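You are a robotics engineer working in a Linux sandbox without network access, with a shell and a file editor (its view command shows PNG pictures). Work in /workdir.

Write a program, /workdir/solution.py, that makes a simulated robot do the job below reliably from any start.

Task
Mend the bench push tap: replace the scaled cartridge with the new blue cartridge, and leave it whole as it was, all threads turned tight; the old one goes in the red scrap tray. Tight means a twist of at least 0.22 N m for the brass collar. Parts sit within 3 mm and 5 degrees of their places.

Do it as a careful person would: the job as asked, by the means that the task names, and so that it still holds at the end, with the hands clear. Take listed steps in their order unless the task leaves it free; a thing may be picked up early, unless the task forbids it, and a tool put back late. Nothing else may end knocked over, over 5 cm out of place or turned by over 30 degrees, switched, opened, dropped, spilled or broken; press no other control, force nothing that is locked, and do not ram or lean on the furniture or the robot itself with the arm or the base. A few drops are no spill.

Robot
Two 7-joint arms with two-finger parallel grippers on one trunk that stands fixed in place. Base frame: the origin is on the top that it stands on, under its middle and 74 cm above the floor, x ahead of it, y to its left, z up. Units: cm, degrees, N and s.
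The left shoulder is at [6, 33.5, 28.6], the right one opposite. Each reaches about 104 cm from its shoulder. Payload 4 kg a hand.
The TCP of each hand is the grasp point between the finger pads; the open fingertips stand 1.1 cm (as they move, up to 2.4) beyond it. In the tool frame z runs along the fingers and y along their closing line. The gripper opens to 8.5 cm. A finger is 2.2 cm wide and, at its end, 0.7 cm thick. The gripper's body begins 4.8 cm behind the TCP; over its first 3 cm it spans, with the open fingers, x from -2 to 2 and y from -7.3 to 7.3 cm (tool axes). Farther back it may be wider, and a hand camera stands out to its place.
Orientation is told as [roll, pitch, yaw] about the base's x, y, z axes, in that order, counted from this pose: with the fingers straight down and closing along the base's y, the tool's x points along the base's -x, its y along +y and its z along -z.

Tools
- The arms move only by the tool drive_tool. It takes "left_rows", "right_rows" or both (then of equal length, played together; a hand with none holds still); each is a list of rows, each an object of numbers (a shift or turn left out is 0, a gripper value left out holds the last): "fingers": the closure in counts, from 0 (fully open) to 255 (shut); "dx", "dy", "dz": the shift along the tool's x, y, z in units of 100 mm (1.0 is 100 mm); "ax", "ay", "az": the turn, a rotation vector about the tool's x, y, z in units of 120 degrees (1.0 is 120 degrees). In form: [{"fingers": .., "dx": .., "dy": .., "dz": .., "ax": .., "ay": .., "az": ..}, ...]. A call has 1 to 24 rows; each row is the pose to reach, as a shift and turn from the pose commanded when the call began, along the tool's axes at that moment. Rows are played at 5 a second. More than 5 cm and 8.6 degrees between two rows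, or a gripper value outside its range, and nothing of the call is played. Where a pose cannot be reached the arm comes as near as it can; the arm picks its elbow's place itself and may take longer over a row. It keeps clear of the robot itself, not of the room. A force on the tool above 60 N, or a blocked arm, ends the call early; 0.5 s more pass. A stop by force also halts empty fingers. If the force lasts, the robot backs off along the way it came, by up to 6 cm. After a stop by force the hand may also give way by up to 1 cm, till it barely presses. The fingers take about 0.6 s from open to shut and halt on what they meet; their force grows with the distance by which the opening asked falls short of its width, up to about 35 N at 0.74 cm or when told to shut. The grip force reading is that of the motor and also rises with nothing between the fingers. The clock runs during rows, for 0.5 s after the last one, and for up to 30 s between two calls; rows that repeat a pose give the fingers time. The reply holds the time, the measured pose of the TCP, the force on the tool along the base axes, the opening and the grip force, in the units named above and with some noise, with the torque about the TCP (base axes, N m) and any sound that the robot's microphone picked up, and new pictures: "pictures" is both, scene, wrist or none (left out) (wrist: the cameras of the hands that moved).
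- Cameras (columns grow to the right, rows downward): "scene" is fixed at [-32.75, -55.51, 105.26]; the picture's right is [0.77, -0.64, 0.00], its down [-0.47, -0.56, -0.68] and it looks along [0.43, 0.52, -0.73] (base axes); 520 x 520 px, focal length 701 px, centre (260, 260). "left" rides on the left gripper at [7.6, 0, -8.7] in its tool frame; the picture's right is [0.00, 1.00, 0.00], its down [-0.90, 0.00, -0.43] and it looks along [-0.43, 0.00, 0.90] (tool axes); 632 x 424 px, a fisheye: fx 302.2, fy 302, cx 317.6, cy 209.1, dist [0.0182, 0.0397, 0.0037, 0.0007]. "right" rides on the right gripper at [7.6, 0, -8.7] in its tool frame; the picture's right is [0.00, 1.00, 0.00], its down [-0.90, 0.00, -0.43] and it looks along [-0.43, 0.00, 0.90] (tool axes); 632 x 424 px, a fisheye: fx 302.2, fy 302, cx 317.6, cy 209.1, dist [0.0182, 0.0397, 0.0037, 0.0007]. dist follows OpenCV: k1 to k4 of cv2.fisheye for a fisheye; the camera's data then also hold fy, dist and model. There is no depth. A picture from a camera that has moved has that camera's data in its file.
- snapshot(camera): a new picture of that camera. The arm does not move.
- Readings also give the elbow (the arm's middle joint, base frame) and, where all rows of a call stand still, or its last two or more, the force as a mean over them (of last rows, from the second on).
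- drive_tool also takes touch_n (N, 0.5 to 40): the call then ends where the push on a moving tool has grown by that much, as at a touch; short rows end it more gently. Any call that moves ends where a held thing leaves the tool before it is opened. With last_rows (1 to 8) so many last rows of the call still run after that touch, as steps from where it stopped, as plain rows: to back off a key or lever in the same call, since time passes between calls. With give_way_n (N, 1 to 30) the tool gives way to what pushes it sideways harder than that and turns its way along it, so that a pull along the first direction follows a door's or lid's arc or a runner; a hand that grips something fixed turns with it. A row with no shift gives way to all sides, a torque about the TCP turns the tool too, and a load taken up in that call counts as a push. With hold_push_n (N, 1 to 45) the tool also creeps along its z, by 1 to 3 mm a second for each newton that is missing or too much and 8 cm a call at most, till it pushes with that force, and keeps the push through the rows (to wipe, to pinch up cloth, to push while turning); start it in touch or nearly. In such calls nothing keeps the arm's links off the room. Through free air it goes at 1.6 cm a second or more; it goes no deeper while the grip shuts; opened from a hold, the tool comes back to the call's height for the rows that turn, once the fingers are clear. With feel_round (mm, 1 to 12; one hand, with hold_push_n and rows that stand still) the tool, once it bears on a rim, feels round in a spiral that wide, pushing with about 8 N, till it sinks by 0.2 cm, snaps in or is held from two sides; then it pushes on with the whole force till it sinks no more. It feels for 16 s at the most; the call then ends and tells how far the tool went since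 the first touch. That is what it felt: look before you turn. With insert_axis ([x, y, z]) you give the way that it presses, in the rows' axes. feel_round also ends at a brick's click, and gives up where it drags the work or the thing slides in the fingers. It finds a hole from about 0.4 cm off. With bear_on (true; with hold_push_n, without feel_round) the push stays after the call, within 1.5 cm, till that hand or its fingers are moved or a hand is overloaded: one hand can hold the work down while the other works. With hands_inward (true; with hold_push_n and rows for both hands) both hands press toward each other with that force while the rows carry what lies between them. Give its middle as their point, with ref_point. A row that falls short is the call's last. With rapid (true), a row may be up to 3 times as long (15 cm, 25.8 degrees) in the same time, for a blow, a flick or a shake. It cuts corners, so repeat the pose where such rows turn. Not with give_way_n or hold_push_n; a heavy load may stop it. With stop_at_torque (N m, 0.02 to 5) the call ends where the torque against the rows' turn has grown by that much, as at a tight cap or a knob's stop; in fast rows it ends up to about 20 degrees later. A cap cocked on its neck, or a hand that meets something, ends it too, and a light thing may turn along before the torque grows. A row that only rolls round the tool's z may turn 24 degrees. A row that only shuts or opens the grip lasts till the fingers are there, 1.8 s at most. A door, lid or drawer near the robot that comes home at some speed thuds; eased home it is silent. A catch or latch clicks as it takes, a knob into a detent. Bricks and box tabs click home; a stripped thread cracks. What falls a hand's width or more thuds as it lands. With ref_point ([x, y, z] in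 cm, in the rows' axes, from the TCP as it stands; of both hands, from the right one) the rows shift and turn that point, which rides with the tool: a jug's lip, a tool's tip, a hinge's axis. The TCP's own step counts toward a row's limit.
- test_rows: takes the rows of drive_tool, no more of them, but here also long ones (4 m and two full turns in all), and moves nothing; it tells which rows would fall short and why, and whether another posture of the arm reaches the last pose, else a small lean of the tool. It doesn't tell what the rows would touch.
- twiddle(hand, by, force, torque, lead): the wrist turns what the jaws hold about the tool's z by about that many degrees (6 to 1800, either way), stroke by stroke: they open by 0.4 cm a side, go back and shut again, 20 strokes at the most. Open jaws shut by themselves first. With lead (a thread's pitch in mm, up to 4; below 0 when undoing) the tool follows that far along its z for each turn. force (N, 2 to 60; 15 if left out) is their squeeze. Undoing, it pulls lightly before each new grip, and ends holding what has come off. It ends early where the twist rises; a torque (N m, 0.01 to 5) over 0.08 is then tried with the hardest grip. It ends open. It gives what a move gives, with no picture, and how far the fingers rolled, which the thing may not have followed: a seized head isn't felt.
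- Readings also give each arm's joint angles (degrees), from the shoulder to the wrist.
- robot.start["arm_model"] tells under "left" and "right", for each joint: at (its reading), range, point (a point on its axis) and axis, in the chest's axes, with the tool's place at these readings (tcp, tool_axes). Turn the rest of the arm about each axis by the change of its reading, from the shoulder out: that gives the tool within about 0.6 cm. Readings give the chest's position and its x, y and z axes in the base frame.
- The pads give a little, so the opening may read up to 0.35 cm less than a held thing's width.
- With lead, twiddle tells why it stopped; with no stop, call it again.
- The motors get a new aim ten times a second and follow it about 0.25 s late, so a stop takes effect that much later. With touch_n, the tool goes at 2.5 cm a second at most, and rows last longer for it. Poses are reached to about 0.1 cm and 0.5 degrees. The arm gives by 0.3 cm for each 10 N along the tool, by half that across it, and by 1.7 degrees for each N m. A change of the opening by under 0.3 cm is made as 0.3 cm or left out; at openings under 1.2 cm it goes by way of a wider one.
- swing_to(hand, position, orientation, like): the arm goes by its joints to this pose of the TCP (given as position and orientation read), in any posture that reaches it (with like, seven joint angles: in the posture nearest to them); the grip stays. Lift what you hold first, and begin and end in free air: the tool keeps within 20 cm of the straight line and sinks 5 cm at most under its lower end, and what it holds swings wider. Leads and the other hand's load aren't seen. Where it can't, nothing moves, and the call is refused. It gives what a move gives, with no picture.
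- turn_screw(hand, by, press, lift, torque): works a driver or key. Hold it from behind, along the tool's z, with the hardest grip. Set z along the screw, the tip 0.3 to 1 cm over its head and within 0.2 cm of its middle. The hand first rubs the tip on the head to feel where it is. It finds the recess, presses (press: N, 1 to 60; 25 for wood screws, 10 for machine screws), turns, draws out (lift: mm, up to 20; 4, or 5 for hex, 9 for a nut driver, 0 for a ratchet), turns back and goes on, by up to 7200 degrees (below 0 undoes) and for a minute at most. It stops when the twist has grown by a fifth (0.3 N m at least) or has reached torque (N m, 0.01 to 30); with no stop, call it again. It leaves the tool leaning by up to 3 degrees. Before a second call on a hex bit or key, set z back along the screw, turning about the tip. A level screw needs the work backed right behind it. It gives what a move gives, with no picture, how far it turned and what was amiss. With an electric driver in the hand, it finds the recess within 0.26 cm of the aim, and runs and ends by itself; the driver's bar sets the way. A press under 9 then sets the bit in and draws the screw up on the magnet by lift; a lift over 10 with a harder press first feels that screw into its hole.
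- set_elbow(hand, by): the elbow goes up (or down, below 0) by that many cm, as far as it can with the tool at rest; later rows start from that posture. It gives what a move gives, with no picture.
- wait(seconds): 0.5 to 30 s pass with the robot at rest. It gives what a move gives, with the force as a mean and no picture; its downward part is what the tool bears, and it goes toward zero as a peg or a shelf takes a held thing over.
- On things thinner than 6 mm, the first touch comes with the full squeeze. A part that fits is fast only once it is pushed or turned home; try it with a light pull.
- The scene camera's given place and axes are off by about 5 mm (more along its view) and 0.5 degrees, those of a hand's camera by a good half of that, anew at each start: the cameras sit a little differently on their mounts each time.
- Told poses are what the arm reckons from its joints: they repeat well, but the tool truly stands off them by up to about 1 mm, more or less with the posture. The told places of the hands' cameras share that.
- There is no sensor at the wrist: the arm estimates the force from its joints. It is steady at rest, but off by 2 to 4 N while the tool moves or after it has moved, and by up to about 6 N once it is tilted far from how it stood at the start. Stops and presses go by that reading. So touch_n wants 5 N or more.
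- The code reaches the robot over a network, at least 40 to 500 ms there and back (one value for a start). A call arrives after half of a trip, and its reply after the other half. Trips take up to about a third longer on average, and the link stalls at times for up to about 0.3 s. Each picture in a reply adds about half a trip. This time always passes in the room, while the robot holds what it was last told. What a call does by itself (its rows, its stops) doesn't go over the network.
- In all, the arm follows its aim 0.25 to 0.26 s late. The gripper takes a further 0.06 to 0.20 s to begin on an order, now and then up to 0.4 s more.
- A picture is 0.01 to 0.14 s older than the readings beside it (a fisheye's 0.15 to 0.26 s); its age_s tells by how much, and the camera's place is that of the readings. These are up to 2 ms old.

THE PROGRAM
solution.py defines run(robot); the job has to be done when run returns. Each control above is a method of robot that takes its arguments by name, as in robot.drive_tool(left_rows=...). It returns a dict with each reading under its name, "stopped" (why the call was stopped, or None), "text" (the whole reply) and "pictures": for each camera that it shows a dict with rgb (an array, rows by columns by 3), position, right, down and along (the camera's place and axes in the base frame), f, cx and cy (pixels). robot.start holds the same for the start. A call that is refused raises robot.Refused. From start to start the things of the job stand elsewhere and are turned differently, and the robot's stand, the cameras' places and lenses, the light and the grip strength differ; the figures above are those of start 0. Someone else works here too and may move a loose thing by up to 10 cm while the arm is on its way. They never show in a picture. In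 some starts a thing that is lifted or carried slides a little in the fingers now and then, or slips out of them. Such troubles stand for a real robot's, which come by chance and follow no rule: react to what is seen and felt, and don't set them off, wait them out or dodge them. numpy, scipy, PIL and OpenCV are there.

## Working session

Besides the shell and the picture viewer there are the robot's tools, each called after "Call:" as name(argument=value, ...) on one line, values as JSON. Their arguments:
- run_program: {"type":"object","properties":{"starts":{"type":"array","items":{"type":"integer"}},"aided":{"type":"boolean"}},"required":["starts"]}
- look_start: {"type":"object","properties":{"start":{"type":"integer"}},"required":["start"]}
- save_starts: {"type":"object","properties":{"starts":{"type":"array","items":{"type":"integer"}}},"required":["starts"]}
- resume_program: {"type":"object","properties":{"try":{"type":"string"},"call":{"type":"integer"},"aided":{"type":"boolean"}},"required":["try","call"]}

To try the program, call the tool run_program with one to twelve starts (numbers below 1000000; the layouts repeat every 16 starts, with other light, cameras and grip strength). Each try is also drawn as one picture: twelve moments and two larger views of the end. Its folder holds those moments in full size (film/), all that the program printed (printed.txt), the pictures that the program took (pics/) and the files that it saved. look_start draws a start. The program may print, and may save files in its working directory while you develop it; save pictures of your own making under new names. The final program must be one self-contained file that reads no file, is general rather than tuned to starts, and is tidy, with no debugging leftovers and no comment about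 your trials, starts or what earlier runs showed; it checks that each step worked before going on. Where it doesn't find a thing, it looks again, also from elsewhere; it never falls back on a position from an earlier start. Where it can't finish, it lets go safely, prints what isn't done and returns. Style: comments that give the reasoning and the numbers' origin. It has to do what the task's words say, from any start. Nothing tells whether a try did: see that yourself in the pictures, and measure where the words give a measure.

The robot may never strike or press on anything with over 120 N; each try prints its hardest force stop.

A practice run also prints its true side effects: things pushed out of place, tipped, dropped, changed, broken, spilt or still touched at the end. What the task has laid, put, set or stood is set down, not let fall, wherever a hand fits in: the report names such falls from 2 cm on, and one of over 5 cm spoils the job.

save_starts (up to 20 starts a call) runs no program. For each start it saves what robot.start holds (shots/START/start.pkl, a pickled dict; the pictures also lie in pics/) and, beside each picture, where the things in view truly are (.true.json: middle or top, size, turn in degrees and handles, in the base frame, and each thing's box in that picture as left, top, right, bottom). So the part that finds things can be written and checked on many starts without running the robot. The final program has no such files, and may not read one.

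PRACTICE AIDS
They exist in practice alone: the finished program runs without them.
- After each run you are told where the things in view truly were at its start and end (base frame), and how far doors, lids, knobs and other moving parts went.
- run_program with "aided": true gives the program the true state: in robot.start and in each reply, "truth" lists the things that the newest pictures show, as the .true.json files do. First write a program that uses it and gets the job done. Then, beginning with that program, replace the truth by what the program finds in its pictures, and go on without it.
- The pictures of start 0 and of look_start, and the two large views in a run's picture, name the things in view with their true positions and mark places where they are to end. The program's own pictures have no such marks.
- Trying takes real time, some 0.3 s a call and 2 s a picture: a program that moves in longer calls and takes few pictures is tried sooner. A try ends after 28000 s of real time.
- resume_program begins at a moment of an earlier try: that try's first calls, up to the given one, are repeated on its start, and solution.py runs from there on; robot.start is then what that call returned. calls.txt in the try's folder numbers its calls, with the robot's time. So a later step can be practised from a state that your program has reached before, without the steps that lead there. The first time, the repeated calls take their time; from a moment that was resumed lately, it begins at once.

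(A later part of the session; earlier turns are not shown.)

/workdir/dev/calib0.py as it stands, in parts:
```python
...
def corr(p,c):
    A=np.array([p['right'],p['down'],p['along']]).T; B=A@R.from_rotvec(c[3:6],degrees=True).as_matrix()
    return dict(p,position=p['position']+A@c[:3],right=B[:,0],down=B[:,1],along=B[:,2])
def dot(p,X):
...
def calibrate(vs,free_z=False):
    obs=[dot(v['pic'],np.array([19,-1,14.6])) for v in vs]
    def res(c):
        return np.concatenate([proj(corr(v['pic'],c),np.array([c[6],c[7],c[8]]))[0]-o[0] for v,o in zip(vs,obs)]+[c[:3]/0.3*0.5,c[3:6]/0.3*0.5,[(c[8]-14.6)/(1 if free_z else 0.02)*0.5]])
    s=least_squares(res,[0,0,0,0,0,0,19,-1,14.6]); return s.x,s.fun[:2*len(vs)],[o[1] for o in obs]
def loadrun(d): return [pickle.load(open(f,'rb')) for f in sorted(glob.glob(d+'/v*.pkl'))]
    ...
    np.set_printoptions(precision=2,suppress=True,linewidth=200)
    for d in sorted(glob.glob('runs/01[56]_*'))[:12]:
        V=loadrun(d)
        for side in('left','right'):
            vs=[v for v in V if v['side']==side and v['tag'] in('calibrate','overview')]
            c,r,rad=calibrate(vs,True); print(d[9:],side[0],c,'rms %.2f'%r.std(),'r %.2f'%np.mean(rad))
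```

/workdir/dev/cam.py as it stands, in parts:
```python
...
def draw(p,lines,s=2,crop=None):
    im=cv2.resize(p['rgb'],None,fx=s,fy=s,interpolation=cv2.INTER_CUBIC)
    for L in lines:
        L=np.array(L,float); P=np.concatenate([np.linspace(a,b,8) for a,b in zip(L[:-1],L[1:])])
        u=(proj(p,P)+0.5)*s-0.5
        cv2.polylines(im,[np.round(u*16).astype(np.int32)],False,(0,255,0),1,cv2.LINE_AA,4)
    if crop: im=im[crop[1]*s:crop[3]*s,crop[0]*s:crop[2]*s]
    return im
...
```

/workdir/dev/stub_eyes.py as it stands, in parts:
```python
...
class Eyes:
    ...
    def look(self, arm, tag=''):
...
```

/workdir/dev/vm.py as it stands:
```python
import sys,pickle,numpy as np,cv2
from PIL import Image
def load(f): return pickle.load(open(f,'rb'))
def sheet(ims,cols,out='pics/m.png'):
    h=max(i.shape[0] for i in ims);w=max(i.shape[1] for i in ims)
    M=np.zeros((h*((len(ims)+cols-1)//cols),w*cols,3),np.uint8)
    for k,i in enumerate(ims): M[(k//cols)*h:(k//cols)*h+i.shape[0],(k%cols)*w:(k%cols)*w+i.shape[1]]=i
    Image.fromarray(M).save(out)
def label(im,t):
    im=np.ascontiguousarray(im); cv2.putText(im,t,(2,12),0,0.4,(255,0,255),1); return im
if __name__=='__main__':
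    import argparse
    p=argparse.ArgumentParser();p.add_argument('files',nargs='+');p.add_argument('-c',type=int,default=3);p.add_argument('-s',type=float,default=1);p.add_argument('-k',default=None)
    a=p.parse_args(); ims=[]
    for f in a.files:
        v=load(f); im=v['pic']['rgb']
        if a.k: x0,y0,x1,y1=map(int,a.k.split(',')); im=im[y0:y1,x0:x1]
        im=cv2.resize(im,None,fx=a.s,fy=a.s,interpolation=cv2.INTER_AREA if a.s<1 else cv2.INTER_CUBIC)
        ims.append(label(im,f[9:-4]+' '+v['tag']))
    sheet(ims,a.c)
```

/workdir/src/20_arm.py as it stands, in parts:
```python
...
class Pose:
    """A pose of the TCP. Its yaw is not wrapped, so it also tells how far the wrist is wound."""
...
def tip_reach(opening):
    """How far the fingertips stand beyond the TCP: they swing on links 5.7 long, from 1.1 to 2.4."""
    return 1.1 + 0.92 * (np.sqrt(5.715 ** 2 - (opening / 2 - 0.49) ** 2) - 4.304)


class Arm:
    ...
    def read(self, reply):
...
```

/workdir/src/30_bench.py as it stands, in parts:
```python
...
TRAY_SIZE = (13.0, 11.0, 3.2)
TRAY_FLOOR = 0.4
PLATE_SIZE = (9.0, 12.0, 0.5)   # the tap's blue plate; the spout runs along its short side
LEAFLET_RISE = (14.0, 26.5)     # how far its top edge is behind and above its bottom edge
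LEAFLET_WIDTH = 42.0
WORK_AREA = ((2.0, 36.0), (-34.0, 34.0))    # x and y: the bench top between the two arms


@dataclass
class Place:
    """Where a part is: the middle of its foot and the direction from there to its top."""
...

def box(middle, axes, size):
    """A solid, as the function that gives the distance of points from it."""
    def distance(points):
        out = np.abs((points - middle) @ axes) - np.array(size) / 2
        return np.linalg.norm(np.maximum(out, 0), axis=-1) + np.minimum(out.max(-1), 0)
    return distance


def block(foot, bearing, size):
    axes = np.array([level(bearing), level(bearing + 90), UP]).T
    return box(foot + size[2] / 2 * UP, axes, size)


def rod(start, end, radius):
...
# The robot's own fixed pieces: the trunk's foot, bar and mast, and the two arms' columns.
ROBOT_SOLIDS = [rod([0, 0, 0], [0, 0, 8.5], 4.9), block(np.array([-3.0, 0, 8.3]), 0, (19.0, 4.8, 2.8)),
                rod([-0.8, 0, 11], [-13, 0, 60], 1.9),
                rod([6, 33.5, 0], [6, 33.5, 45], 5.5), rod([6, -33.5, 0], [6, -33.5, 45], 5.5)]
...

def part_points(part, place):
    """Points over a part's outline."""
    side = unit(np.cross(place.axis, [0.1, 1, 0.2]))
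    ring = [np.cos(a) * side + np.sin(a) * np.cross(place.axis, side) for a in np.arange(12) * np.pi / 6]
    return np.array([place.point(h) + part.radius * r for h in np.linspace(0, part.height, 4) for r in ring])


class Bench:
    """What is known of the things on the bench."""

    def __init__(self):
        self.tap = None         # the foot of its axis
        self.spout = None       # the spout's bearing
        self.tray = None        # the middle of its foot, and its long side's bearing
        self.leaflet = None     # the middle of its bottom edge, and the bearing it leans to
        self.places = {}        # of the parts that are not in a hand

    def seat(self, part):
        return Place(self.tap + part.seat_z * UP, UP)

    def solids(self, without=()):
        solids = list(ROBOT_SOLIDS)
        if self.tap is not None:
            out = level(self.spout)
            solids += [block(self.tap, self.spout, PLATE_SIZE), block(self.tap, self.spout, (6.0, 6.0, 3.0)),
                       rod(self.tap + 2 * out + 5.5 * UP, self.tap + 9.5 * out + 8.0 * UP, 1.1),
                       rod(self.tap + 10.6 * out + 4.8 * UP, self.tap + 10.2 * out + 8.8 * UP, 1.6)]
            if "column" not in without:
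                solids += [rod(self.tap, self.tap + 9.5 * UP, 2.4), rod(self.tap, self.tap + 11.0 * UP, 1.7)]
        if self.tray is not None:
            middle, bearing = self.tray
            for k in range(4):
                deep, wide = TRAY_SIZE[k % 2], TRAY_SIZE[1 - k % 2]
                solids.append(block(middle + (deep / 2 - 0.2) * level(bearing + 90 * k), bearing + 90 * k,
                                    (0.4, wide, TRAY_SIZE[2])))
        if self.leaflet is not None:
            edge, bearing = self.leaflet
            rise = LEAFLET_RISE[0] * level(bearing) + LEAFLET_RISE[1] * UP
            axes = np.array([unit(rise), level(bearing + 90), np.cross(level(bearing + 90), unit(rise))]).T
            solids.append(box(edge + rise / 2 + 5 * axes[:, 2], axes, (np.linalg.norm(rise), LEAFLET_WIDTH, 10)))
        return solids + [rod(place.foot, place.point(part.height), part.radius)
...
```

View /workdir/pics/m.png

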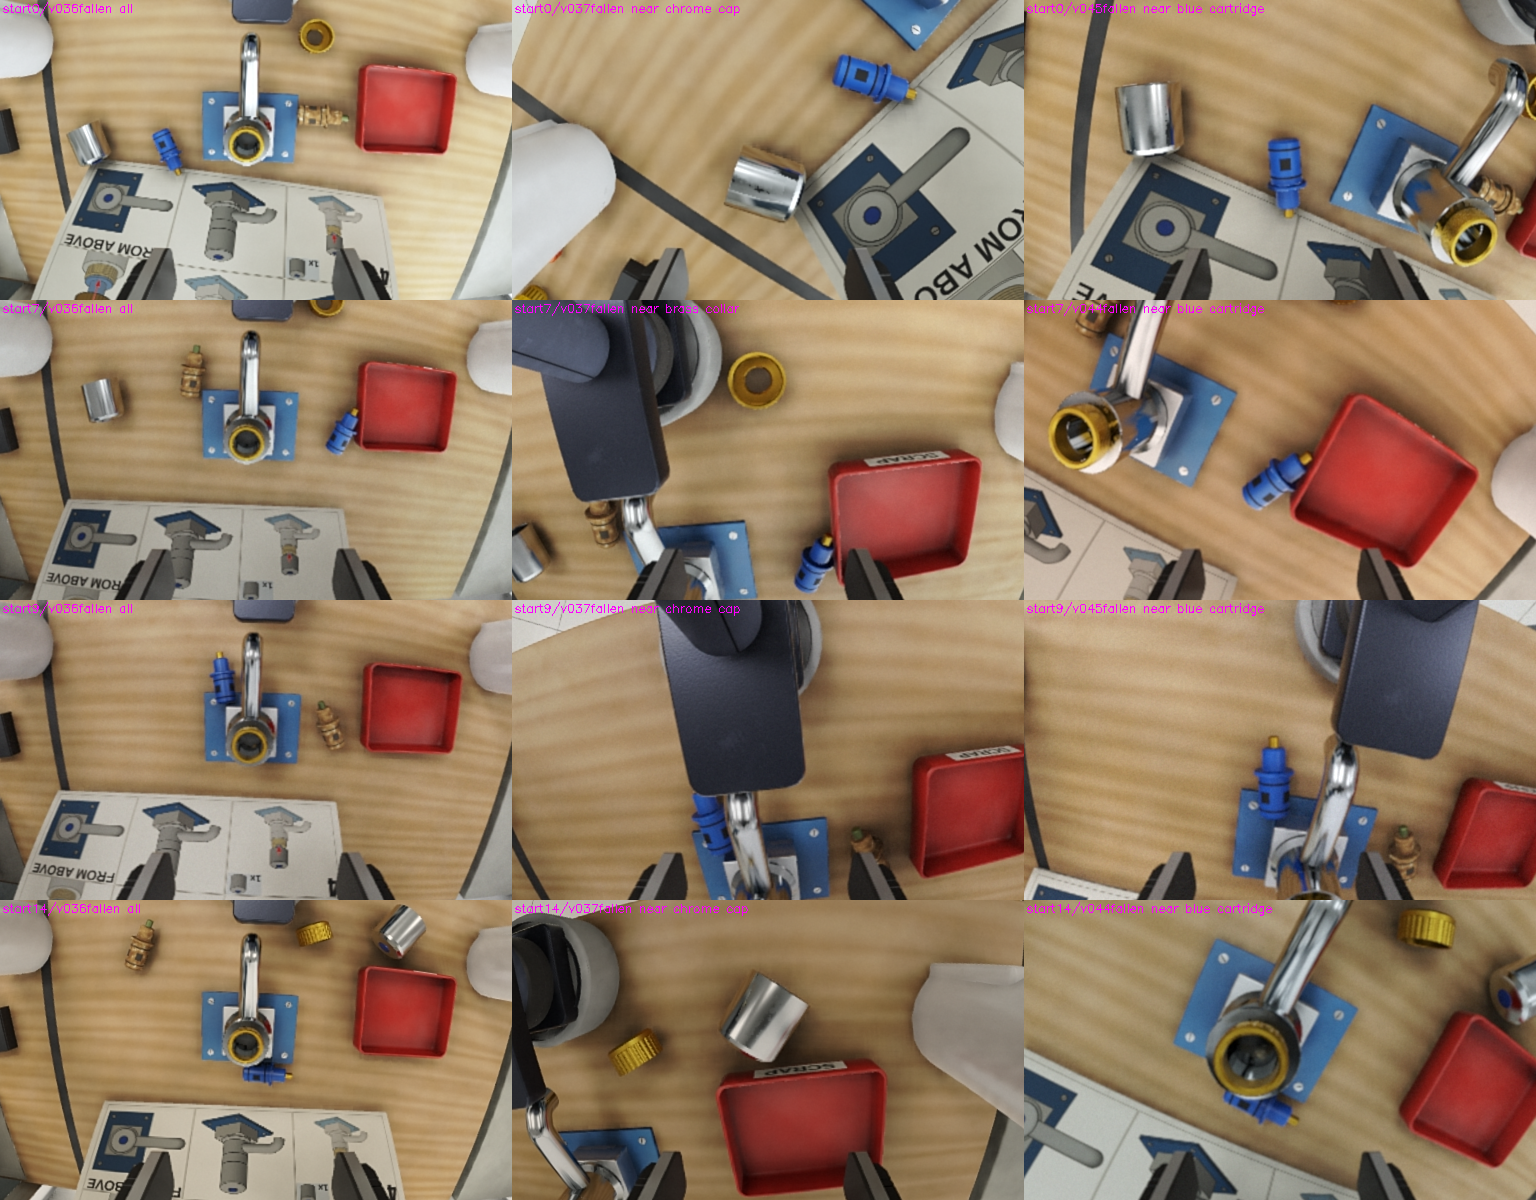

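```bash
cd /workdir && cp -r src src_aided && cat > src/10_head.py <<'E'
"""Mend the bench push tap: cap off, collar off, cartridges swapped, collar tight, cap on.

Everything is found with the hand cameras, by laying a drawn outline over the picture. The cap and
the collar wait on the bench beside the tap, and each move is checked by touch or by another look.

Lengths are in cm, angles in degrees, and places in the base frame unless a name says otherwise.
"""
import time
from dataclasses import dataclass

import cv2
import numpy as np
from scipy.optimize import least_squares
from scipy.spatial.transform import Rotation

UP = np.array([0.0, 0.0, 1.0])


class GiveUp(Exception):
    """A step cannot be done; the message says why."""


class Lost(Exception):
    """The part is no longer in the fingers, or not where it was put."""


def unit(v):
    return v / np.linalg.norm(v, axis=-1, keepdims=True)


def level(bearing):
    """The level unit vector with this bearing."""
    turn = np.radians(bearing)
    return np.stack([np.cos(turn), np.sin(turn), 0 * turn], -1)


def bearing_of(v):
    return float(np.degrees(np.arctan2(v[1], v[0])))


def wrap(degrees):
    return (degrees + 180.0) % 360.0 - 180.0


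def level_distance(a, b):
    return float(np.linalg.norm((a - b)[:2]))


# ----------------------------------------------------------------------------------- the parts

# Colours as the hand cameras show them, in units of the green of the bench's wood. A material has
# two: where it faces the ceiling, and where it faces sideways (there, metal mirrors the wood).
WOOD = (1.22, 1.0, 0.73)
PAPER, RED, PLATE_BLUE = (1.27, 1.25, 1.15), (1.35, 0.44, 0.4), (0.5, 0.8, 1.13)
CHROME = (1.3, 1.3, 1.3), (0.95, 0.75, 0.52)
DOT = (0.55, 0.75, 1.3), (0.35, 0.4, 0.7)
BRASS = (1.45, 1.15, 0.38), (0.65, 0.42, 0.16)
BLUE = (0.22, 0.43, 0.95), (0.2, 0.27, 0.55)
SCALE = (0.85, 0.66, 0.4), (0.55, 0.4, 0.24)
VERDIGRIS = (0.7, 0.8, 0.5), (0.45, 0.45, 0.27)


@dataclass(frozen=True)
class Part:
    """A round part of the tap. Heights count from its foot; all were measured in pictures."""
    name: str
    shape: tuple        # its pieces: low, high, outer radius, bore radius, material
    grip_width: float   # what the fingers read when they hold it
    tips_z: float       # how far down its side the fingertips go
    opening: float      # the opening to come down with
    seat_z: float       # its foot's height over the bench when it is home in the tap
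    lying_tilt: float = 90.0

    @property
    def height(self):
        return self.shape[-1][1]

    @property
    def radius(self):
        return max(piece[2] for piece in self.shape)


def cartridge(name, body, stem):
    """Only the neck stands out of the tap, so the tips stay 0.2 over the flange. Lying, it rests on
    the flange and the barrel's end, which lifts the stem by 6 degrees."""
    shape = ((0.1, 3.5, 1.2, 0, body), (3.5, 3.75, 1.55, 0, body), (3.75, 5.25, 0.9, 0, body),
             (5.25, 6.27, 0.4, 0, stem))
    return Part(name, shape, 1.8, 3.95, 3.8, 7.4, 84.0)


CAP = Part("chrome cap", ((0, 4.7, 2.4, 2.1, CHROME), (4.7, 5.07, 2.25, 0, CHROME), (5.07, 5.1, 0.82, 0, DOT)),
           4.75, 1.45, 6.8, 9.5)
# The wider tap body is right under the collar, so the tips stay 0.2 over its foot.
COLLAR = Part("brass collar", ((0.05, 1.85, 2.02, 1.7, BRASS), (1.85, 2.1, 1.88, 0.98, BRASS)), 3.98, 0.2, 6.0, 9.6)
OLD = cartridge("scaled cartridge", SCALE, VERDIGRIS)
NEW = cartridge("blue cartridge", BLUE, BRASS)

NECK_TOP = 10.9     # of the tap's threaded neck
PITCH = 0.15        # of its right-hand thread
THREAD = 1080.0     # three turns from where the collar takes to its seat


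@dataclass
class Place:
    """Where a thing is: the middle of its foot and the direction from there to its top."""
    foot: np.ndarray
    axis: np.ndarray

    @property
    def tilt(self):
        return float(np.degrees(np.arccos(np.clip(self.axis[2], -1, 1))))

    def point(self, height):
        return self.foot + height * self.axis

    def in_tool(self, pose):
        return Place((self.foot - pose.at) @ pose.axes, self.axis @ pose.axes)

    def in_base(self, pose):
        return Place(pose.at + pose.axes @ self.foot, pose.axes @ self.axis)

    def frame(self):
        """Three square directions as rows, the last one along the axis."""
        side = unit(np.cross(self.axis, [0.3, 0.5, 0.8]))
        return np.array([side, np.cross(self.axis, side), self.axis])


def resting(part, ground, tilt=0.0, bearing=0.0):
    """A part at rest with its middle over a point of the ground, its top tilted toward a bearing."""
    axis = np.sin(np.radians(tilt)) * level(bearing) + np.cos(np.radians(tilt)) * UP
    height = part.radius if abs(axis[2]) < 0.5 else part.height / 2
    return Place(ground + height * UP - part.height / 2 * axis, axis)
E
python - <<'E'
s=open('/workdir/src/30_bench.py').read()
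a=s.index('@dataclass\nclass Place'); b=s.index('def box(')
s=s[:a]+s[b:]
a=s.index('def part_points')
s=s[:a]+'''def part_points(part, place):
    """Points over a part's outline."""
    ring = level(np.arange(0, 360, 30)) @ place.frame()
    return np.vstack([place.point(height) + radius * ring
                      for low, high, radius, _, _ in part.shape for height in (low, (low + high) / 2, high)])


def clearance(solids, points, poses):
    """The least distance to the solids of points that ride with the tool through these poses."""
    cloud = np.concatenate([pose.at + points @ pose.axes.T for pose in poses])
    return min(solid(cloud).min() for solid in solids)


class Bench:
    """What is known of the things on the bench."""

    def __init__(self):
        # Each of these three is a Place with a level axis: along the spout, along the tray's long
        # side, and from the middle of the leaflet's bottom edge toward its back.
        self.tap = self.tray = self.leaflet = None
        self.places = {}    # of the parts that are not in a hand

    def seat(self, part):
        return Place(self.tap.foot + part.seat_z * UP, UP)

    def on_tap(self, part):
        place = self.places.get(part)
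        return place is not None and place.foot[2] > 6 and level_distance(place.foot, self.tap.foot) < 2.5

    def in_tray(self, point):
        return self.tray is not None and block(self.tray, TRAY_SIZE)(np.array([*point[:2], 1.0])) < 0

    def ground(self, point):
        """The point of the bench top, the tray's floor or the tap's plate that lies under a point."""
        on_plate = block(self.tap, PLATE_SIZE)(np.array([*point[:2], 0.25])) < 0
        return np.array([*point[:2], TRAY_FLOOR if self.in_tray(point) else PLATE_SIZE[2] if on_plate else 0.0])

    def solids(self, without=()):
        """All that a hand could run into, but for these parts."""
        solids = list(ROBOT_SOLIDS)
        if self.tap is not None:
            foot, out = self.tap.foot, self.tap.axis
            solids += [block(self.tap, PLATE_SIZE), block(self.tap, (6.0, 6.0, 3.0)),
                       rod(foot, foot + CAP.seat_z * UP, 2.4), rod(foot, foot + NECK_TOP * UP, 1.6),
                       rod(*(foot + reach * out + height * UP for reach, height in SPOUT), 1.1),
                       rod(foot + 10.6 * out + 4.8 * UP, foot + 10.2 * out + 8.8 * UP, 1.6)]
        if self.tray is not None:
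            for k in range(4):
                out, deep, wide = level(bearing_of(self.tray.axis) + 90 * k), TRAY_SIZE[k % 2], TRAY_SIZE[1 - k % 2]
                solids.append(block(Place(self.tray.point(0) + (deep / 2 - 0.2) * out, out), (0.4, wide, TRAY_SIZE[2])))
        if self.leaflet is not None:
            rise = LEAFLET_RISE[0] * self.leaflet.axis + LEAFLET_RISE[1] * UP
            along = np.cross(UP, self.leaflet.axis)
            back = np.cross(along, unit(rise))
            solids.append(box(self.leaflet.foot + rise / 2 + 8 * back, np.array([unit(rise), along, back]),
                              (np.linalg.norm(rise), LEAFLET_WIDTH, 16)))
        return solids + [rod(place.point(low), place.point(high), radius)
                         for part, place in self.places.items() if part not in without
                         for low, high, radius, _, _ in part.shape]
'''
s=s.replace('''def box(middle, axes, size):
    """A solid, as the function that gives the distance of points from it."""
    def distance(points):
        out = np.abs((points - middle) @ axes) - np.array(size) / 2''','''def box(middle, axes, size):
    """A solid, as the function that gives the distance of points from it (below 0 inside)."""
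    def distance(points):
        out = np.abs((points - middle) @ axes.T) - np.array(size) / 2''')
s=s.replace('''def block(foot, bearing, size):
    axes = np.array([level(bearing), level(bearing + 90), UP]).T
    return box(foot + size[2] / 2 * UP, axes, size)''','''def block(place, size):
    """An upright box whose first side runs along the place's level axis."""
    return box(place.foot + size[2] / 2 * UP, np.array([place.axis, np.cross(UP, place.axis), UP]), size)''')
s=s.replace("block(np.array([-3.0, 0, 8.3]), 0, (19.0, 4.8, 2.8))","box([-3.0, 0, 9.7], np.eye(3), (19.0, 4.8, 2.8))")
s=s.replace("LEAFLET_RISE =","SPOUT = ((2.0, 5.5), (9.5, 8.0))    # its two ends: how far out from the tap's axis, and how high\nLEAFLET_RISE =",1)
s=s.replace("WORK_AREA = ((2.0, 36.0), (-34.0, 34.0))","WORK_AREA = ((-2.0, 40.0), (-34.0, 34.0))")
open('/workdir/src/30_bench.py','w').write(s)
E
cat > src/40_eyes.py <<'E'


# -------------------------------------------------------------------------------------- seeing

SEEN = 0.42     # the least agreement of an outline that counts as found


def tone(colour):
    """Two colour differences and a little of the brightness.

    Shade and mirrored things change a metal's brightness severalfold but hardly its hue, so the
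    differences are divided by most of the brightness (not by all, or dark noise would count)."""
    red, green, blue = np.moveaxis(np.asarray(colour, np.float32), -1, 0)
    bright = (red + green + blue) / 3 + 0.08
    return np.stack([(red - green) / bright ** 0.6, (blue - green) / bright ** 0.6, 0.2 * np.log(bright)], -1)


@dataclass
class Outline:
    """The edges that a thing should show: points on them, the direction across each as the camera
    sees it, and the change of tone in that direction."""
    points: np.ndarray
    across: np.ndarray
    steps: np.ndarray


def colours_seen(part, eye, points, lying):
    """The colour that each ray from the eye through a point meets first, all in the part's frame."""
    ray = points - eye
    a, b = (ray[:, :2] ** 2).sum(1), ray[:, :2] @ eye[:2]

    def within(radius):
        root = np.sqrt(np.maximum(b * b - a * (eye[:2] @ eye[:2] - radius ** 2), 0))
        return (-b - root) / a, (-b + root) / a

    nearest, seen = np.full(len(ray), np.inf), np.tile(WOOD, (len(ray), 1))
    for low, high, radius, bore, material in part.shape:
        ends = np.sort((np.array([low, high]) - eye[2]) / ray[:, 2:], axis=1)
        (wall_in, wall_out), (bore_in, bore_out) = within(radius), within(bore)
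        enter = np.maximum(wall_in, ends[:, 0])
        enter = np.where((bore_in < enter) & (enter < bore_out), bore_out, enter)
        hit = (enter < np.minimum(wall_out, ends[:, 1])) & (enter < nearest)
        sideways = (enter == ends[:, 0]) == lying
        nearest[hit], seen[hit] = enter[hit], np.array(material)[sideways[hit].astype(int)]
    return seen


def part_outline(part, place, eye):
    """Of all the rims and flanks of a part's pieces, those across which the colour changes."""
    frame = place.frame()
    eye = frame @ (eye - place.foot)
    points, tangents = [], []
    for low, high, outer, bore, _ in part.shape:
        for radius in filter(None, (outer, bore)):
            ring = level(np.arange(0, 360, 14 / radius))
            points += [radius * ring + low * UP, radius * ring + high * UP]
            tangents += [np.cross(UP, ring)] * 2
        graze = np.degrees(np.arccos(min(outer / np.hypot(*eye[:2]), 1)))
        heights = np.arange(low + 0.12, high, 0.25)[:, None] * UP
        points += [outer * level(bearing_of(eye) + side * graze) + heights for side in (-1, 1)]
        tangents += [0 * heights + UP] * 2
    points = np.vstack(points)
    across = unit(np.cross(np.vstack(tangents), points - eye))
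    ahead, behind = (tone(colours_seen(part, eye, points + nudge * across, abs(place.axis[2]) < 0.5))
                     for nudge in (0.003, -0.003))
    edge = (ahead != behind).any(1)
    return Outline(place.foot + points[edge] @ frame, across[edge] @ frame, (ahead - behind)[edge])


def straight_outline(lines, eye):
    """Straight edges (start, end, colour) with that colour on their left and wood on their right."""
    points, across, steps = [], [], []
    for start, end, colour in lines:
        along = np.linspace(start, end, int(np.linalg.norm(end - start) / 0.7) + 2)[1:-1]
        points.append(along)
        across.append(unit(np.cross(end - start, along - eye)))
        steps.append(0 * along + tone(colour) - tone(WOOD))
    return Outline(np.vstack(points), np.vstack(across), np.vstack(steps))


def box_sides(place, size, colour, eye):
    """A box's silhouette: the foot of the sides that face the eye, and the top of the others."""
    for k in range(4):
        out = level(bearing_of(place.axis) + 90 * k)
        middle, half = place.foot + size[k % 2] / 2 * out, size[1 - k % 2] / 2 * np.cross(UP, out)
        if (eye - middle) @ out < 0:
            middle = middle + size[2] * UP
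        yield middle - half, middle + half, colour


def tray_outline(place, eye):
    return straight_outline(box_sides(place, TRAY_SIZE, RED, eye), eye)


def tap_outline(place, eye):
    """The plate, and the spout's flanks to tell its front from its back."""
    root, tip = (place.point(reach) + height * UP for reach, height in SPOUT)
    middle, flank = (root + tip) / 2, 0.8 * np.cross(UP, place.axis)
    return straight_outline([*box_sides(place, PLATE_SIZE, PLATE_BLUE, eye), (middle - flank, tip - flank, CHROME[0]),
                             (tip + flank, middle + flank, CHROME[0])], eye)


def leaflet_outline(place, eye):
    """Its bottom edge and the lowest third of its sides."""
    half = LEAFLET_WIDTH / 2 * np.cross(UP, place.axis)
    rise = (LEAFLET_RISE[0] * place.axis + LEAFLET_RISE[1] * UP) / 3
    corners = [place.foot + half + rise, place.foot + half, place.foot - half, place.foot - half + rise]
    return straight_outline([(start, end, PAPER) for start, end in zip(corners, corners[1:])], eye)


def shift(vector, cost=0.0):
    """A way in which a thing may be off its guess, at its farthest, and the agreement that costs."""
    return np.array([*vector, 0, 0, 0, cost])


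def turn(vector, cost=0.0):
    return np.array([0, 0, 0, *vector, cost])


def sideways(span):
    return [shift([span, 0, 0]), shift([0, span, 0])]


class Picture:
    """A hand camera's picture, with the camera's place corrected by its mounting error."""

    def __init__(self, shot, pose, opening, error):
        self.shot, self.pose, self.opening = shot, pose, opening
        self.correct(error)
        # The wood fills much of any picture and serves as the card for exposure and colour cast.
        rgb = shot["rgb"].astype(np.float32) + 4
        red, green, blue = np.moveaxis(rgb, -1, 0)
        wood = (red > 1.08 * green) & (red < 1.45 * green) & (blue > 0.6 * green) & (blue < 0.85 * green) & (green > 50)
        card = np.median(rgb[wood] if wood.sum() > 500 else rgb.reshape(-1, 3), axis=0)
        self.tones = tone(cv2.GaussianBlur(rgb, (0, 0), 0.7) * np.float32(WOOD / card))

    def correct(self, error):
        told = np.array([self.shot[name] for name in ("right", "down", "along")]).T
        self.eye = self.shot["position"] + told @ error[:3]
        self.axes = told @ Rotation.from_rotvec(error[3:6], degrees=True).as_matrix()

    def pixels(self, points):
        """OpenCV's fisheye model."""
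        local = (points - self.eye) @ self.axes
        off = np.hypot(local[..., 0], local[..., 1]) + 1e-9
        angle = np.arctan2(off, local[..., 2])
        bent = angle * np.polyval([*self.shot["dist"][::-1], 1.0], angle ** 2)
        return (local[..., :2] * (bent / off)[..., None] * (self.shot["f"], self.shot["fy"])
                + (self.shot["cx"], self.shot["cy"]))

    def tones_at(self, points):
        """For a table of points."""
        return cv2.remap(self.tones, self.pixels(points).astype(np.float32), None, cv2.INTER_LINEAR,
                         borderMode=cv2.BORDER_REPLICATE)

    def shows(self, points, solids):
        """Which points are in the frame and hidden neither by the gripper nor by these solids."""
        pixels = self.pixels(points)
        framed = ((pixels > 3) & (pixels < np.array(self.tones.shape[1::-1]) - 4)).all(-1)
        sight = points + (np.linspace(0.1, 0.9, 24) ** 2)[:, None, None] * (self.eye - points)
        x, y, z = np.moveaxis((sight - self.pose.at) @ self.pose.axes, -1, 0)
        finger = (np.abs(np.abs(y) - self.opening / 2 - 0.6) < 0.65) & (z < tip_reach(self.opening) + 0.1)
        hidden = (np.abs(x) < 1.25) & (finger | ((z < -2.0) & (np.abs(y) < 7.3)))
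        for solid in solids:
            hidden |= solid(sight) < 0
        return framed & ~hidden.any(0)

    def agreement(self, points, outline, weights, reach):
        """For each row of an outline's points: the share of its steps that the picture shows."""
        size = np.linalg.norm(outline.steps, axis=1)
        change = self.tones_at(points + reach * outline.across) - self.tones_at(points - reach * outline.across)
        found = np.clip((change * outline.steps).sum(-1) / size, -0.2 * size, size)
        # A thing that is mostly hidden must not pass on the little that shows.
        return found @ weights / max(size @ weights, 0.6 * size.sum())

    def match(self, draw, guess, ways, solids=(), pivot=0.0, reach=0.25):
        """Move a thing in these ways until its outline fits best. Returns (agreement, place).

        Tones are compared `reach` to either side of each edge, and the places tried are about that
        far apart; both shrink from round to round. Turns are about the point `pivot` up the axis."""
        ways, place = np.array(ways), guess
        best, span = np.zeros(len(ways)), np.ones(len(ways))
        for share in (1.0, 0.55, 0.3, 0.25):
            outline, middle = draw(place, self.eye), place.point(pivot)
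            weights = self.shows(outline.points, solids)
            lever = np.linalg.norm(outline.points - middle, axis=1).max()
            travel = np.linalg.norm(ways[:, :3], axis=1) + lever * np.radians(np.linalg.norm(ways[:, 3:6], axis=1))
            counts = np.clip(np.ceil(span * travel / (share * reach)), 2, 24 // len(ways)).astype(int)
            tries = np.stack(np.meshgrid(*map(np.linspace, -span, span, 2 * counts + 1)), -1).reshape(-1, len(ways))
            moves = tries @ ways[:, :6]
            points = ((outline.points - middle) @ Rotation.from_rotvec(-moves[:, 3:], degrees=True).as_matrix()
                      + middle + moves[:, None, :3])
            merit = self.agreement(points, outline, weights, share * reach) - (best + tries) ** 2 @ ways[:, 6]
            best, span = best + tries[np.argmax(merit)], span / counts
            axis = Rotation.from_rotvec(best @ ways[:, 3:6], degrees=True).apply(guess.axis)
            place = Place(guess.point(pivot) + best @ ways[:, :3] - pivot * axis, axis)
        outline = draw(place, self.eye)
        return self.agreement(outline.points[None], outline, self.shows(outline.points, solids), 0.6 * reach)[0], place

    def patches(self, colour, height, radius, solids=()):
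        """Middles of the patches of this colour in a level plane of the work area, the best first."""
        cell = 0.4
        grid = np.stack(np.meshgrid(*(np.arange(*limits, cell) for limits in WORK_AREA), [height]), -1)[:, :, 0]
        off = np.linalg.norm(self.tones_at(grid) - tone(colour), axis=-1) / np.linalg.norm(tone(colour) - tone(WOOD))
        like = cv2.GaussianBlur(np.exp(-(off / 0.6) ** 2), (0, 0), 0.6 * radius / cell)
        peak = (like == cv2.dilate(like, np.ones((7, 7)))) & (like > 0.15)
        middles = grid[peak][np.argsort(-like[peak])]
        return middles[self.shows(middles, solids)][:6]
E
cat > dev/off.py <<'E'
import sys,glob,pickle,os; sys.path.insert(0,'dev')
from functools import partial
for f in ('10_head','20_arm','30_bench','40_eyes'): exec(open(f'src/{f}.py').read())
from vm import sheet,label
import calib0
np.set_printoptions(precision=2,suppress=True,linewidth=200)
NAME={CAP:'chrome push cap',COLLAR:'brass collar',OLD:'scaled cartridge',NEW:'blue cartridge'}
def run_data(d):
    V=calib0.loadrun(d); C={s:calib0.calibrate([v for v in V if v['side']==s and v['tag'] in('calibrate','overview')])[0] for s in('left','right')}
    b=Bench(); b.tap=Place(np.array([19,-1,0.]),level(180.)); b.tray=Place(np.array([15,19,0.]),level(-87.))
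    for v in V:
        v['T']={t['name']:t for t in v['truth']}; v['c']=C[v['side']]
        t=v['T'].get('push tap leaflet')
        if t: b.leaflet=Place(np.array(t['centre'][:2]+[0.0]) - 9.65 * level(t['yaw'] + 90), level(t['yaw'] + 90))
    return V,b
def picture(v): return Picture(v['pic'],Pose(v['at'],v['angles']),v['width'],v['c'])
def show(pic,draw,place,s=3,half=65,solids=()):
    o=draw(place,pic.eye); u=pic.pixels(o.points); vis=pic.shows(o.points,solids); c=np.round(u.mean(0)).astype(int)
    x0,y0=np.clip(c[0]-half,0,632-2*half),np.clip(c[1]-half,0,424-2*half)
    im=cv2.resize(pic.shot['rgb'][y0:y0+2*half,x0:x0+2*half],None,fx=s,fy=s,interpolation=cv2.INTER_CUBIC)
    for p,k in zip((u-[x0,y0]+0.5)*s-0.5,vis): cv2.circle(im,(int(round(p[0])),int(round(p[1]))),1,(0,255,0) if k else (255,0,0),-1)
    return im
E
cat > dev/t_over.py <<'E'
exec(open('dev/off.py').read())
for d in sorted(glob.glob('runs/01[56]_*')):
    V,b=run_data(d)
    for v in [v for v in V if v['tag']=='overview'][:1]:
        v['c']=np.zeros(6); p=picture(v); t0=time.time()
        caps=sorted([p.match(partial(part_outline,CAP),Place(m-CAP.height*UP,UP),sideways(1.0)) for m in p.patches(DOT[0],14.6,0.8)],key=lambda x:-x[0])
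        foot=caps[0][1].foot*[1,1,0]
        taps=sorted([p.match(tap_outline,Place(foot,level(a)),[turn(45*UP)],reach=0.8) for a in(0.,90.,180.,270.)],key=lambda x:-x[0])
        trays=sorted([p.match(tray_outline,Place(m*[1,1,0],level(a)),sideways(2.5)+[turn(25*UP)],reach=0.8) for m in p.patches(RED,1.6,5) for a in (0.,45.,90.,135.)],key=lambda x:-x[0])
        lf=sorted([p.match(leaflet_outline,Place(np.array([x,y,0.]),level(0.)),[shift([7,0,0]),shift([0,12,0]),turn(20*UP)],reach=1.2) for x in (24,36) for y in(-11,11)],key=lambda x:-x[0])
        print(d[14:],'cap',np.array([c[0] for c in caps[:3]]),foot[:2],'tap',np.array([c[0] for c in taps[:2]]),round(bearing_of(taps[0][1].axis)),'tray',np.array([c[0] for c in trays[:1]]),trays[0][1].foot[:2],round(bearing_of(trays[0][1].axis)),
          'leaf',np.array([c[0] for c in lf]),(lf[0][1].foot-b.leaflet.foot)[:2],round(bearing_of(lf[0][1].axis)-bearing_of(b.leaflet.axis),1),round(time.time()-t0,1))
E
python dev/t_over.py
```

```text
1 cap [0.43 0.33 0.25] [18.61 -1.17] tap [0.79 0.73] 180 tray [0.68] [14.89 18.17] 93 leaf [0.89 0.69 0.53 0.52] [-0.22 -0.28] -0.1 0.5
10 cap [0.34 0.24 0.24] [19.07 -1.02] tap [0.75 0.69] 180 tray [0.73] [15.04 18.64] 93 leaf [0.93 0.93 0.93 0.93] [ 0.13 -0.39] 0.9 0.4
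11 cap [0.38 0.26 0.24] [19.23 -1.17] tap [0.78 0.72] 180 tray [0.79] [15.21 18.72] 93 leaf [0.9  0.9  0.53 0.47] [ 0.39 -0.21] 0.4 0.4
3 cap [0.32 0.24 0.23] [19.17 -1.04] tap [0.68 0.62] 180 tray [0.73] [15.21 18.57] 93 leaf [0.8  0.79 0.33 0.26] [ 0.24 -0.03] -0.0 0.5
4 cap [0.37 0.24 0.23] [18.83 -0.93] tap [0.76 0.7 ] 180 tray [0.77] [14.72 19.29] 93 leaf [0.84 0.84 0.61 0.52] [-0.26  0.14] -0.7 0.4
5 cap [0.35 0.27 0.25] [18.43 -1.29] tap [0.76 0.69] 180 tray [0.78] [14.24 18.64] 93 leaf [0.85 0.55 0.39 0.28] [-0.53 -0.26] -0.1 0.4
7 cap [0.35 0.24 0.24] [19.26 -1.2 ] tap [0.7  0.64] 180 tray [0.69] [15.2  18.25] 93 leaf [0.92 0.91 0.55 0.55] [ 0.41 -0.07] 0.0 0.4
8 cap [0.31 0.25 0.24] [18.86 -1.54] tap [0.78 0.71] -180 tray [0.8] [14.72 18.4 ] 93 leaf [0.86 0.49 0.38 0.28] [-0.03 -0.62] -0.4 0.4
12 cap [0.39 0.25 0.23] [19.07 -1.26] tap [0.76 0.69] 180 tray [0.79] [14.97 18.72] 93 leaf [0.99 0.99 0.62 0.61] [ 0.08 -0.23] -0.1 0.4
13 cap [0.38 0.24 0.24] [19.01 -0.89] tap [0.68 0.62] 180 tray [0.74] [15.2  18.65] 93 leaf [0.97 0.97 0.97 0.97] [0.24 0.28] -0.6 0.6
14 cap [0.36 0.24 0.23] [19.04 -1.2 ] tap [0.73 0.67] 180 tray [0.79] [14.97 18.72] 93 leaf [0.99 0.99 0.99 0.99] [ 0.07 -0.4 ] 0.4 0.4
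15 cap [0.32 0.24 0.23] [18.92 -0.86] tap [0.75 0.69] 180 tray [0.86] [14.89 19.44] 93 leaf [0.78 0.78 0.42 0.36] [0.1  0.29] -0.6 0.4
16 cap [0.34 0.25 0.24] [18.8  -0.83] tap [0.78 0.72] 180 tray [0.79] [14.72 19.28] 93 leaf [0.79 0.79 0.38 0.37] [-0.04  0.27] -0.1 0.4
17 cap [0.34 0.26 0.25] [19.23 -0.89] tap [0.72 0.66] -180 tray [0.69] [15.12 18.41] 93 leaf [0.84 0.66 0.52 0.52] [ 0.36 -0.16] 0.6 0.4
18 cap [0.34 0.27 0.26] [19.14 -0.98] tap [0.77 0.7 ] 180 tray [0.82] [15.04 18.96] 93 leaf [0.85 0.57 0.56 0.54] [ 0.25 -0.03] 0.3 0.4
19 cap [0.39 0.26 0.25] [19.14 -0.71] tap [0.77 0.71] 180 tray [0.75] [15.2  19.04] 93 leaf [0.85 0.85 0.41 0.26] [0.24 0.22] -0.0 0.4
20 cap [0.33 0.26 0.24] [19.6 -1.2] tap [0.74 0.68] 180 tray [0.71] [15.52 18.57] 93 leaf [0.9  0.9  0.89 0.89] [ 0.65 -0.23] -0.0 0.4
21 cap [0.33 0.28 0.22] [18.8  -1.14] tap [0.73 0.66] -180 tray [0.78] [14.64 18.81] 93 leaf [0.76 0.52 0.37 0.37] [ 0.06 -0.13] 0.3 0.4
6 cap [0.41 0.26 0.25] [18.86 -1.05] tap [0.79 0.72] 180 tray [0.76] [14.88 18.64] 93 leaf [0.97 0.97 0.55 0.51] [-0.1   0.01] -0.5 0.4
9 cap [0.39 0.24 0.23] [18.98 -1.36] tap [0.76 0.69] 180 tray [0.8] [14.97 18.56] 93 leaf [0.98 0.98 0.59 0.53] [ 0.02 -0.37] -0.4 0.3
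```

```bash
cd /workdir && cat > dev/t_parts.py <<'E'
exec(open('dev/off.py').read())
E={}; ims=[]; rng=np.random.default_rng(0); t0=time.time(); N=0
for d in sorted(glob.glob('runs/01[56]_*')):
    V,b=run_data(d); sol=b.solids()
    for i,v in enumerate(V):
        for part in NAME:
            if not v['tag'].endswith(part.name) or NAME[part] not in v['T']: continue
            t=v['T'][NAME[part]]; bias=np.array([v['c'][6]-19,v['c'][7]+1,0]); true=np.array(t['centre'])-part.height/2*UP+bias
            pic=picture(v); pose=pic.pose; N+=1; kind=v['tag'][:-len(part.name)-1]; draw=partial(part_outline,part)
            if kind=='held':
                x=level(pose.yaw); y=pose.axes[:,1]
                g=true+rng.uniform(0,1)*UP+rng.normal(0,0.04)*x
                q,pl=pic.match(draw,Place(g-0.6*UP,UP),[shift(1.0*UP),shift(0.3*x,0.15),turn(4*y,0.1)],sol,part.tips_z+1)
            else:
                true[2]=t['foot_top_z'][0]
                q,pl=pic.match(draw,Place(true+[*rng.uniform(-1,1,2),0],UP),sideways(1.5),sol)
            e=pl.point(part.height/2)-true-part.height/2*UP; e=Pose([0,0,0],[0,0,pose.yaw]).axes.T@e
            E.setdefault((part.name,kind),[]).append([*e,pl.tilt,q])
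            if np.hypot(*e[:2])>0.25 or abs(e[2])>0.4 or q<0.36: ims.append(label(show(pic,draw,pl,2,solids=sol),f'{d[14:]} {i+1} {q:.2f} {e[0]:.1f} {e[1]:.1f} {e[2]:.1f}'))
print((time.time()-t0)/N,len(ims))
for k,e in sorted(E.items()): e=np.array(e); print(k,len(e),'mean',e.mean(0),'sd',e.std(0),'qmin %.2f'%e[:,4].min())
if ims: sheet(ims[::len(ims)//18+1],6)
E
python dev/t_parts.py
```

```text
0.06444481388258363 187
('blue cartridge', 'after fit') 18 mean [ 0.05 -0.03  0.    0.    0.58] sd [0.04 0.04 0.   0.   0.1 ] qmin 0.43
('blue cartridge', 'find') 36 mean [-0.03 -0.01  0.    0.    0.67] sd [0.07 0.05 0.   0.   0.07] qmin 0.52
('blue cartridge', 'held') 72 mean [-0.01  0.    0.03  0.45  0.5 ] sd [0.05 0.   0.1  0.31 0.1 ] qmin 0.28
('brass collar', 'after fit') 17 mean [-0.01 -0.02 -0.    0.    0.61] sd [0.05 0.03 0.   0.   0.02] qmin 0.58
('brass collar', 'after set') 18 mean [-0.02  0.01  0.    0.    0.68] sd [0.05 0.05 0.   0.   0.05] qmin 0.57
('brass collar', 'before') 20 mean [-0.05  0.01 -0.    0.    0.64] sd [0.05 0.03 0.   0.   0.03] qmin 0.57
('brass collar', 'find') 36 mean [-0.02 -0.    0.    0.    0.67] sd [0.07 0.04 0.   0.   0.04] qmin 0.60
('brass collar', 'held') 145 mean [-0.02  0.    0.06  0.48  0.53] sd [0.04 0.   0.08 0.38 0.09] qmin 0.36
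('chrome cap', 'after fit') 17 mean [-0.04  0.01 -0.    0.    0.44] sd [0.03 0.05 0.   0.   0.05] qmin 0.34
('chrome cap', 'after set') 20 mean [0.04 0.01 0.   0.   0.65] sd [0.05 0.06 0.   0.   0.03] qmin 0.58
('chrome cap', 'before') 20 mean [-0.03 -0.   -0.    0.    0.44] sd [0.02 0.03 0.   0.   0.04] qmin 0.34
('chrome cap', 'find') 36 mean [-0.   -0.01  0.    0.    0.49] sd [0.06 0.05 0.   0.   0.14] qmin 0.26
('chrome cap', 'held') 148 mean [-0.01  0.   -0.    0.23  0.22] sd [0.03 0.   0.09 0.23 0.06] qmin 0.09
('scaled cartridge', 'after set') 18 mean [ 0.02 -0.05  0.    0.    0.48] sd [0.05 0.07 0.   0.   0.02] qmin 0.42
('scaled cartridge', 'before') 18 mean [ 0.04 -0.03  0.    0.    0.57] sd [0.05 0.02 0.   0.   0.02] qmin 0.54
('scaled cartridge', 'held') 72 mean [0.01 0.   0.08 0.4  0.41] sd [0.05 0.   0.08 0.29 0.06] qmin 0.28
```

View /workdir/pics/m.png

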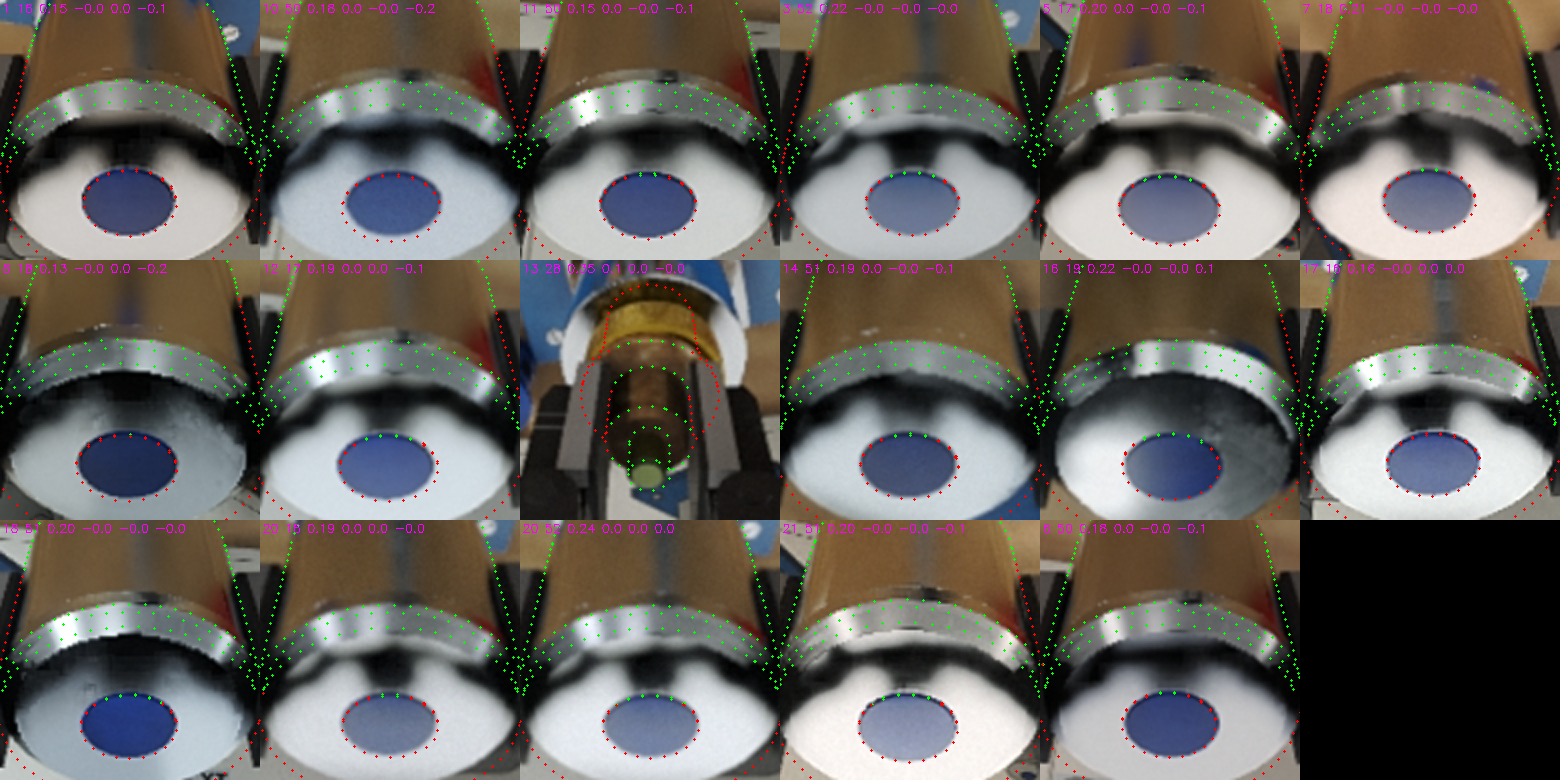

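```bash
cd /workdir && python - <<'E'
s=open('src/10_head.py').read()
s=s.replace("""CAP = Part("chrome cap", ((0, 4.7, 2.4, 2.1, CHROME), (4.7, 5.07, 2.25, 0, CHROME), (5.07, 5.1, 0.82, 0, DOT)),""","""CAP = Part("chrome cap", ((0, 4.7, 2.4, 2.1, CHROME), (4.7, 5.07, 2.15, 0, BEVEL), (5.07, 5.1, 0.8, 0, DOT)),""")
s=s.replace("DOT = (0.55","BEVEL = CHROME[0], CHROME[0]\nDOT = (0.55")
open('src/10_head.py','w').write(s)
s=open('src/40_eyes.py').read()
s=s.replace("hidden = (np.abs(x) < 1.25) & (finger | ((z < -2.0) & (np.abs(y) < 7.3)))","hidden = (finger & (np.abs(x) < 1.25)) | ((z < -4.8) & (np.abs(x) < 2.0) & (np.abs(y) < 7.3))")
s+='''
    def refine(self, part, guess, span, solids):
        """Fit a part at rest near a guess. Only a lying one has a bearing to be found."""
        ways = sideways(span) + ([turn(25 * UP)] if 45 < guess.tilt < 135 else [])
        return self.match(partial(part_outline, part), guess, ways, solids, part.height / 2)

    def search(self, part, bench):
        """The best fit of a part anywhere on the bench: standing, upside down or lying."""
        solids, best = bench.solids([part]), (0.0, None)
        poses = [(0, 0), (180, 0)] + [(part.lying_tilt, bearing) for bearing in range(0, 360, 45)]
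        for middle in self.patches(part.shape[0][4][0], part.height / 2 + 0.5, part.radius, solids):
            for tilt, bearing in poses:
                fit = self.refine(part, resting(part, bench.ground(middle), tilt, bearing), 2.0, solids)
                best = max(best, fit, key=lambda fit: fit[0])
        return best
'''
open('src/40_eyes.py','w').write(s)
s=open('src/10_head.py').read()
s=s.replace("from dataclasses import dataclass\n","from dataclasses import dataclass\nfrom functools import partial\n")
open('src/10_head.py','w').write(s)
E
python dev/t_parts.py | grep cap
cat > dev/t_fall.py <<'E'
exec(open('dev/off.py').read())
ims=[]; t0=time.time(); N=0; R={}
for d in sorted(glob.glob('runs/017_start*')):
    if d[-2:] in('t4','12'): continue
    V,b=run_data(d)
    for i,v in enumerate(V):
        if not v['tag'].startswith('fallen'): continue
        if v['tag']=='fallen all' and v['side']=='left': continue
        for part in NAME:
            if not (v['tag'].endswith(part.name) or v['tag']=='fallen all'): continue
            t=v['T'].get(NAME[part]); pic=picture(v); N+=1
            q,pl=pic.search(part,b)
            if t is None: R.setdefault(part.name+' absent',[]).append(round(float(q),2)); continue
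            e=99 if pl is None else np.linalg.norm(pl.point(part.height/2)-t['centre'])
            ok=e<1.0 and abs(pl.tilt-t['tilt'])<30
            R.setdefault(part.name+(' ok' if ok else ' pose' if e<2.5 else ' wrong'),[]).append(round(float(q),2))
            if pl is not None and (e<2.5 or q>0.4): ims.append((part.name,label(show(pic,partial(part_outline,part),pl,2,45,solids=b.solids()),f'{d[14:]} {i+1} {q:.2f} e{e:.1f} {pl.tilt:.0f}/{t["tilt"]}')))
print((time.time()-t0)/N)
for k,e in sorted(R.items()): print(k,sorted(e))
ims=[i for _,i in sorted(ims,key=lambda x:x[0])]
sheet(ims[::len(ims)//48+1],8)
E
python dev/t_fall.py
```

```text
('chrome cap', 'after fit') 17 mean [-0.02  0.01 -0.    0.    0.65] sd [0.03 0.05 0.   0.   0.07] qmin 0.52
('chrome cap', 'after set') 20 mean [0.02 0.   0.   0.   0.88] sd [0.05 0.06 0.   0.   0.04] qmin 0.79
('chrome cap', 'before') 20 mean [-0.02 -0.   -0.    0.    0.64] sd [0.02 0.03 0.   0.   0.06] qmin 0.51
('chrome cap', 'find') 36 mean [ 0.01 -0.01  0.    0.    0.77] sd [0.06 0.05 0.   0.   0.13] qmin 0.57
('chrome cap', 'held') 148 mean [-0.02  0.    0.08  0.69  0.52] sd [0.04 0.   0.07 0.43 0.08] qmin 0.30
Still running in the background as job /tmp/bash_jobs.1000/f64bb27e259a (pid 3163).
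```

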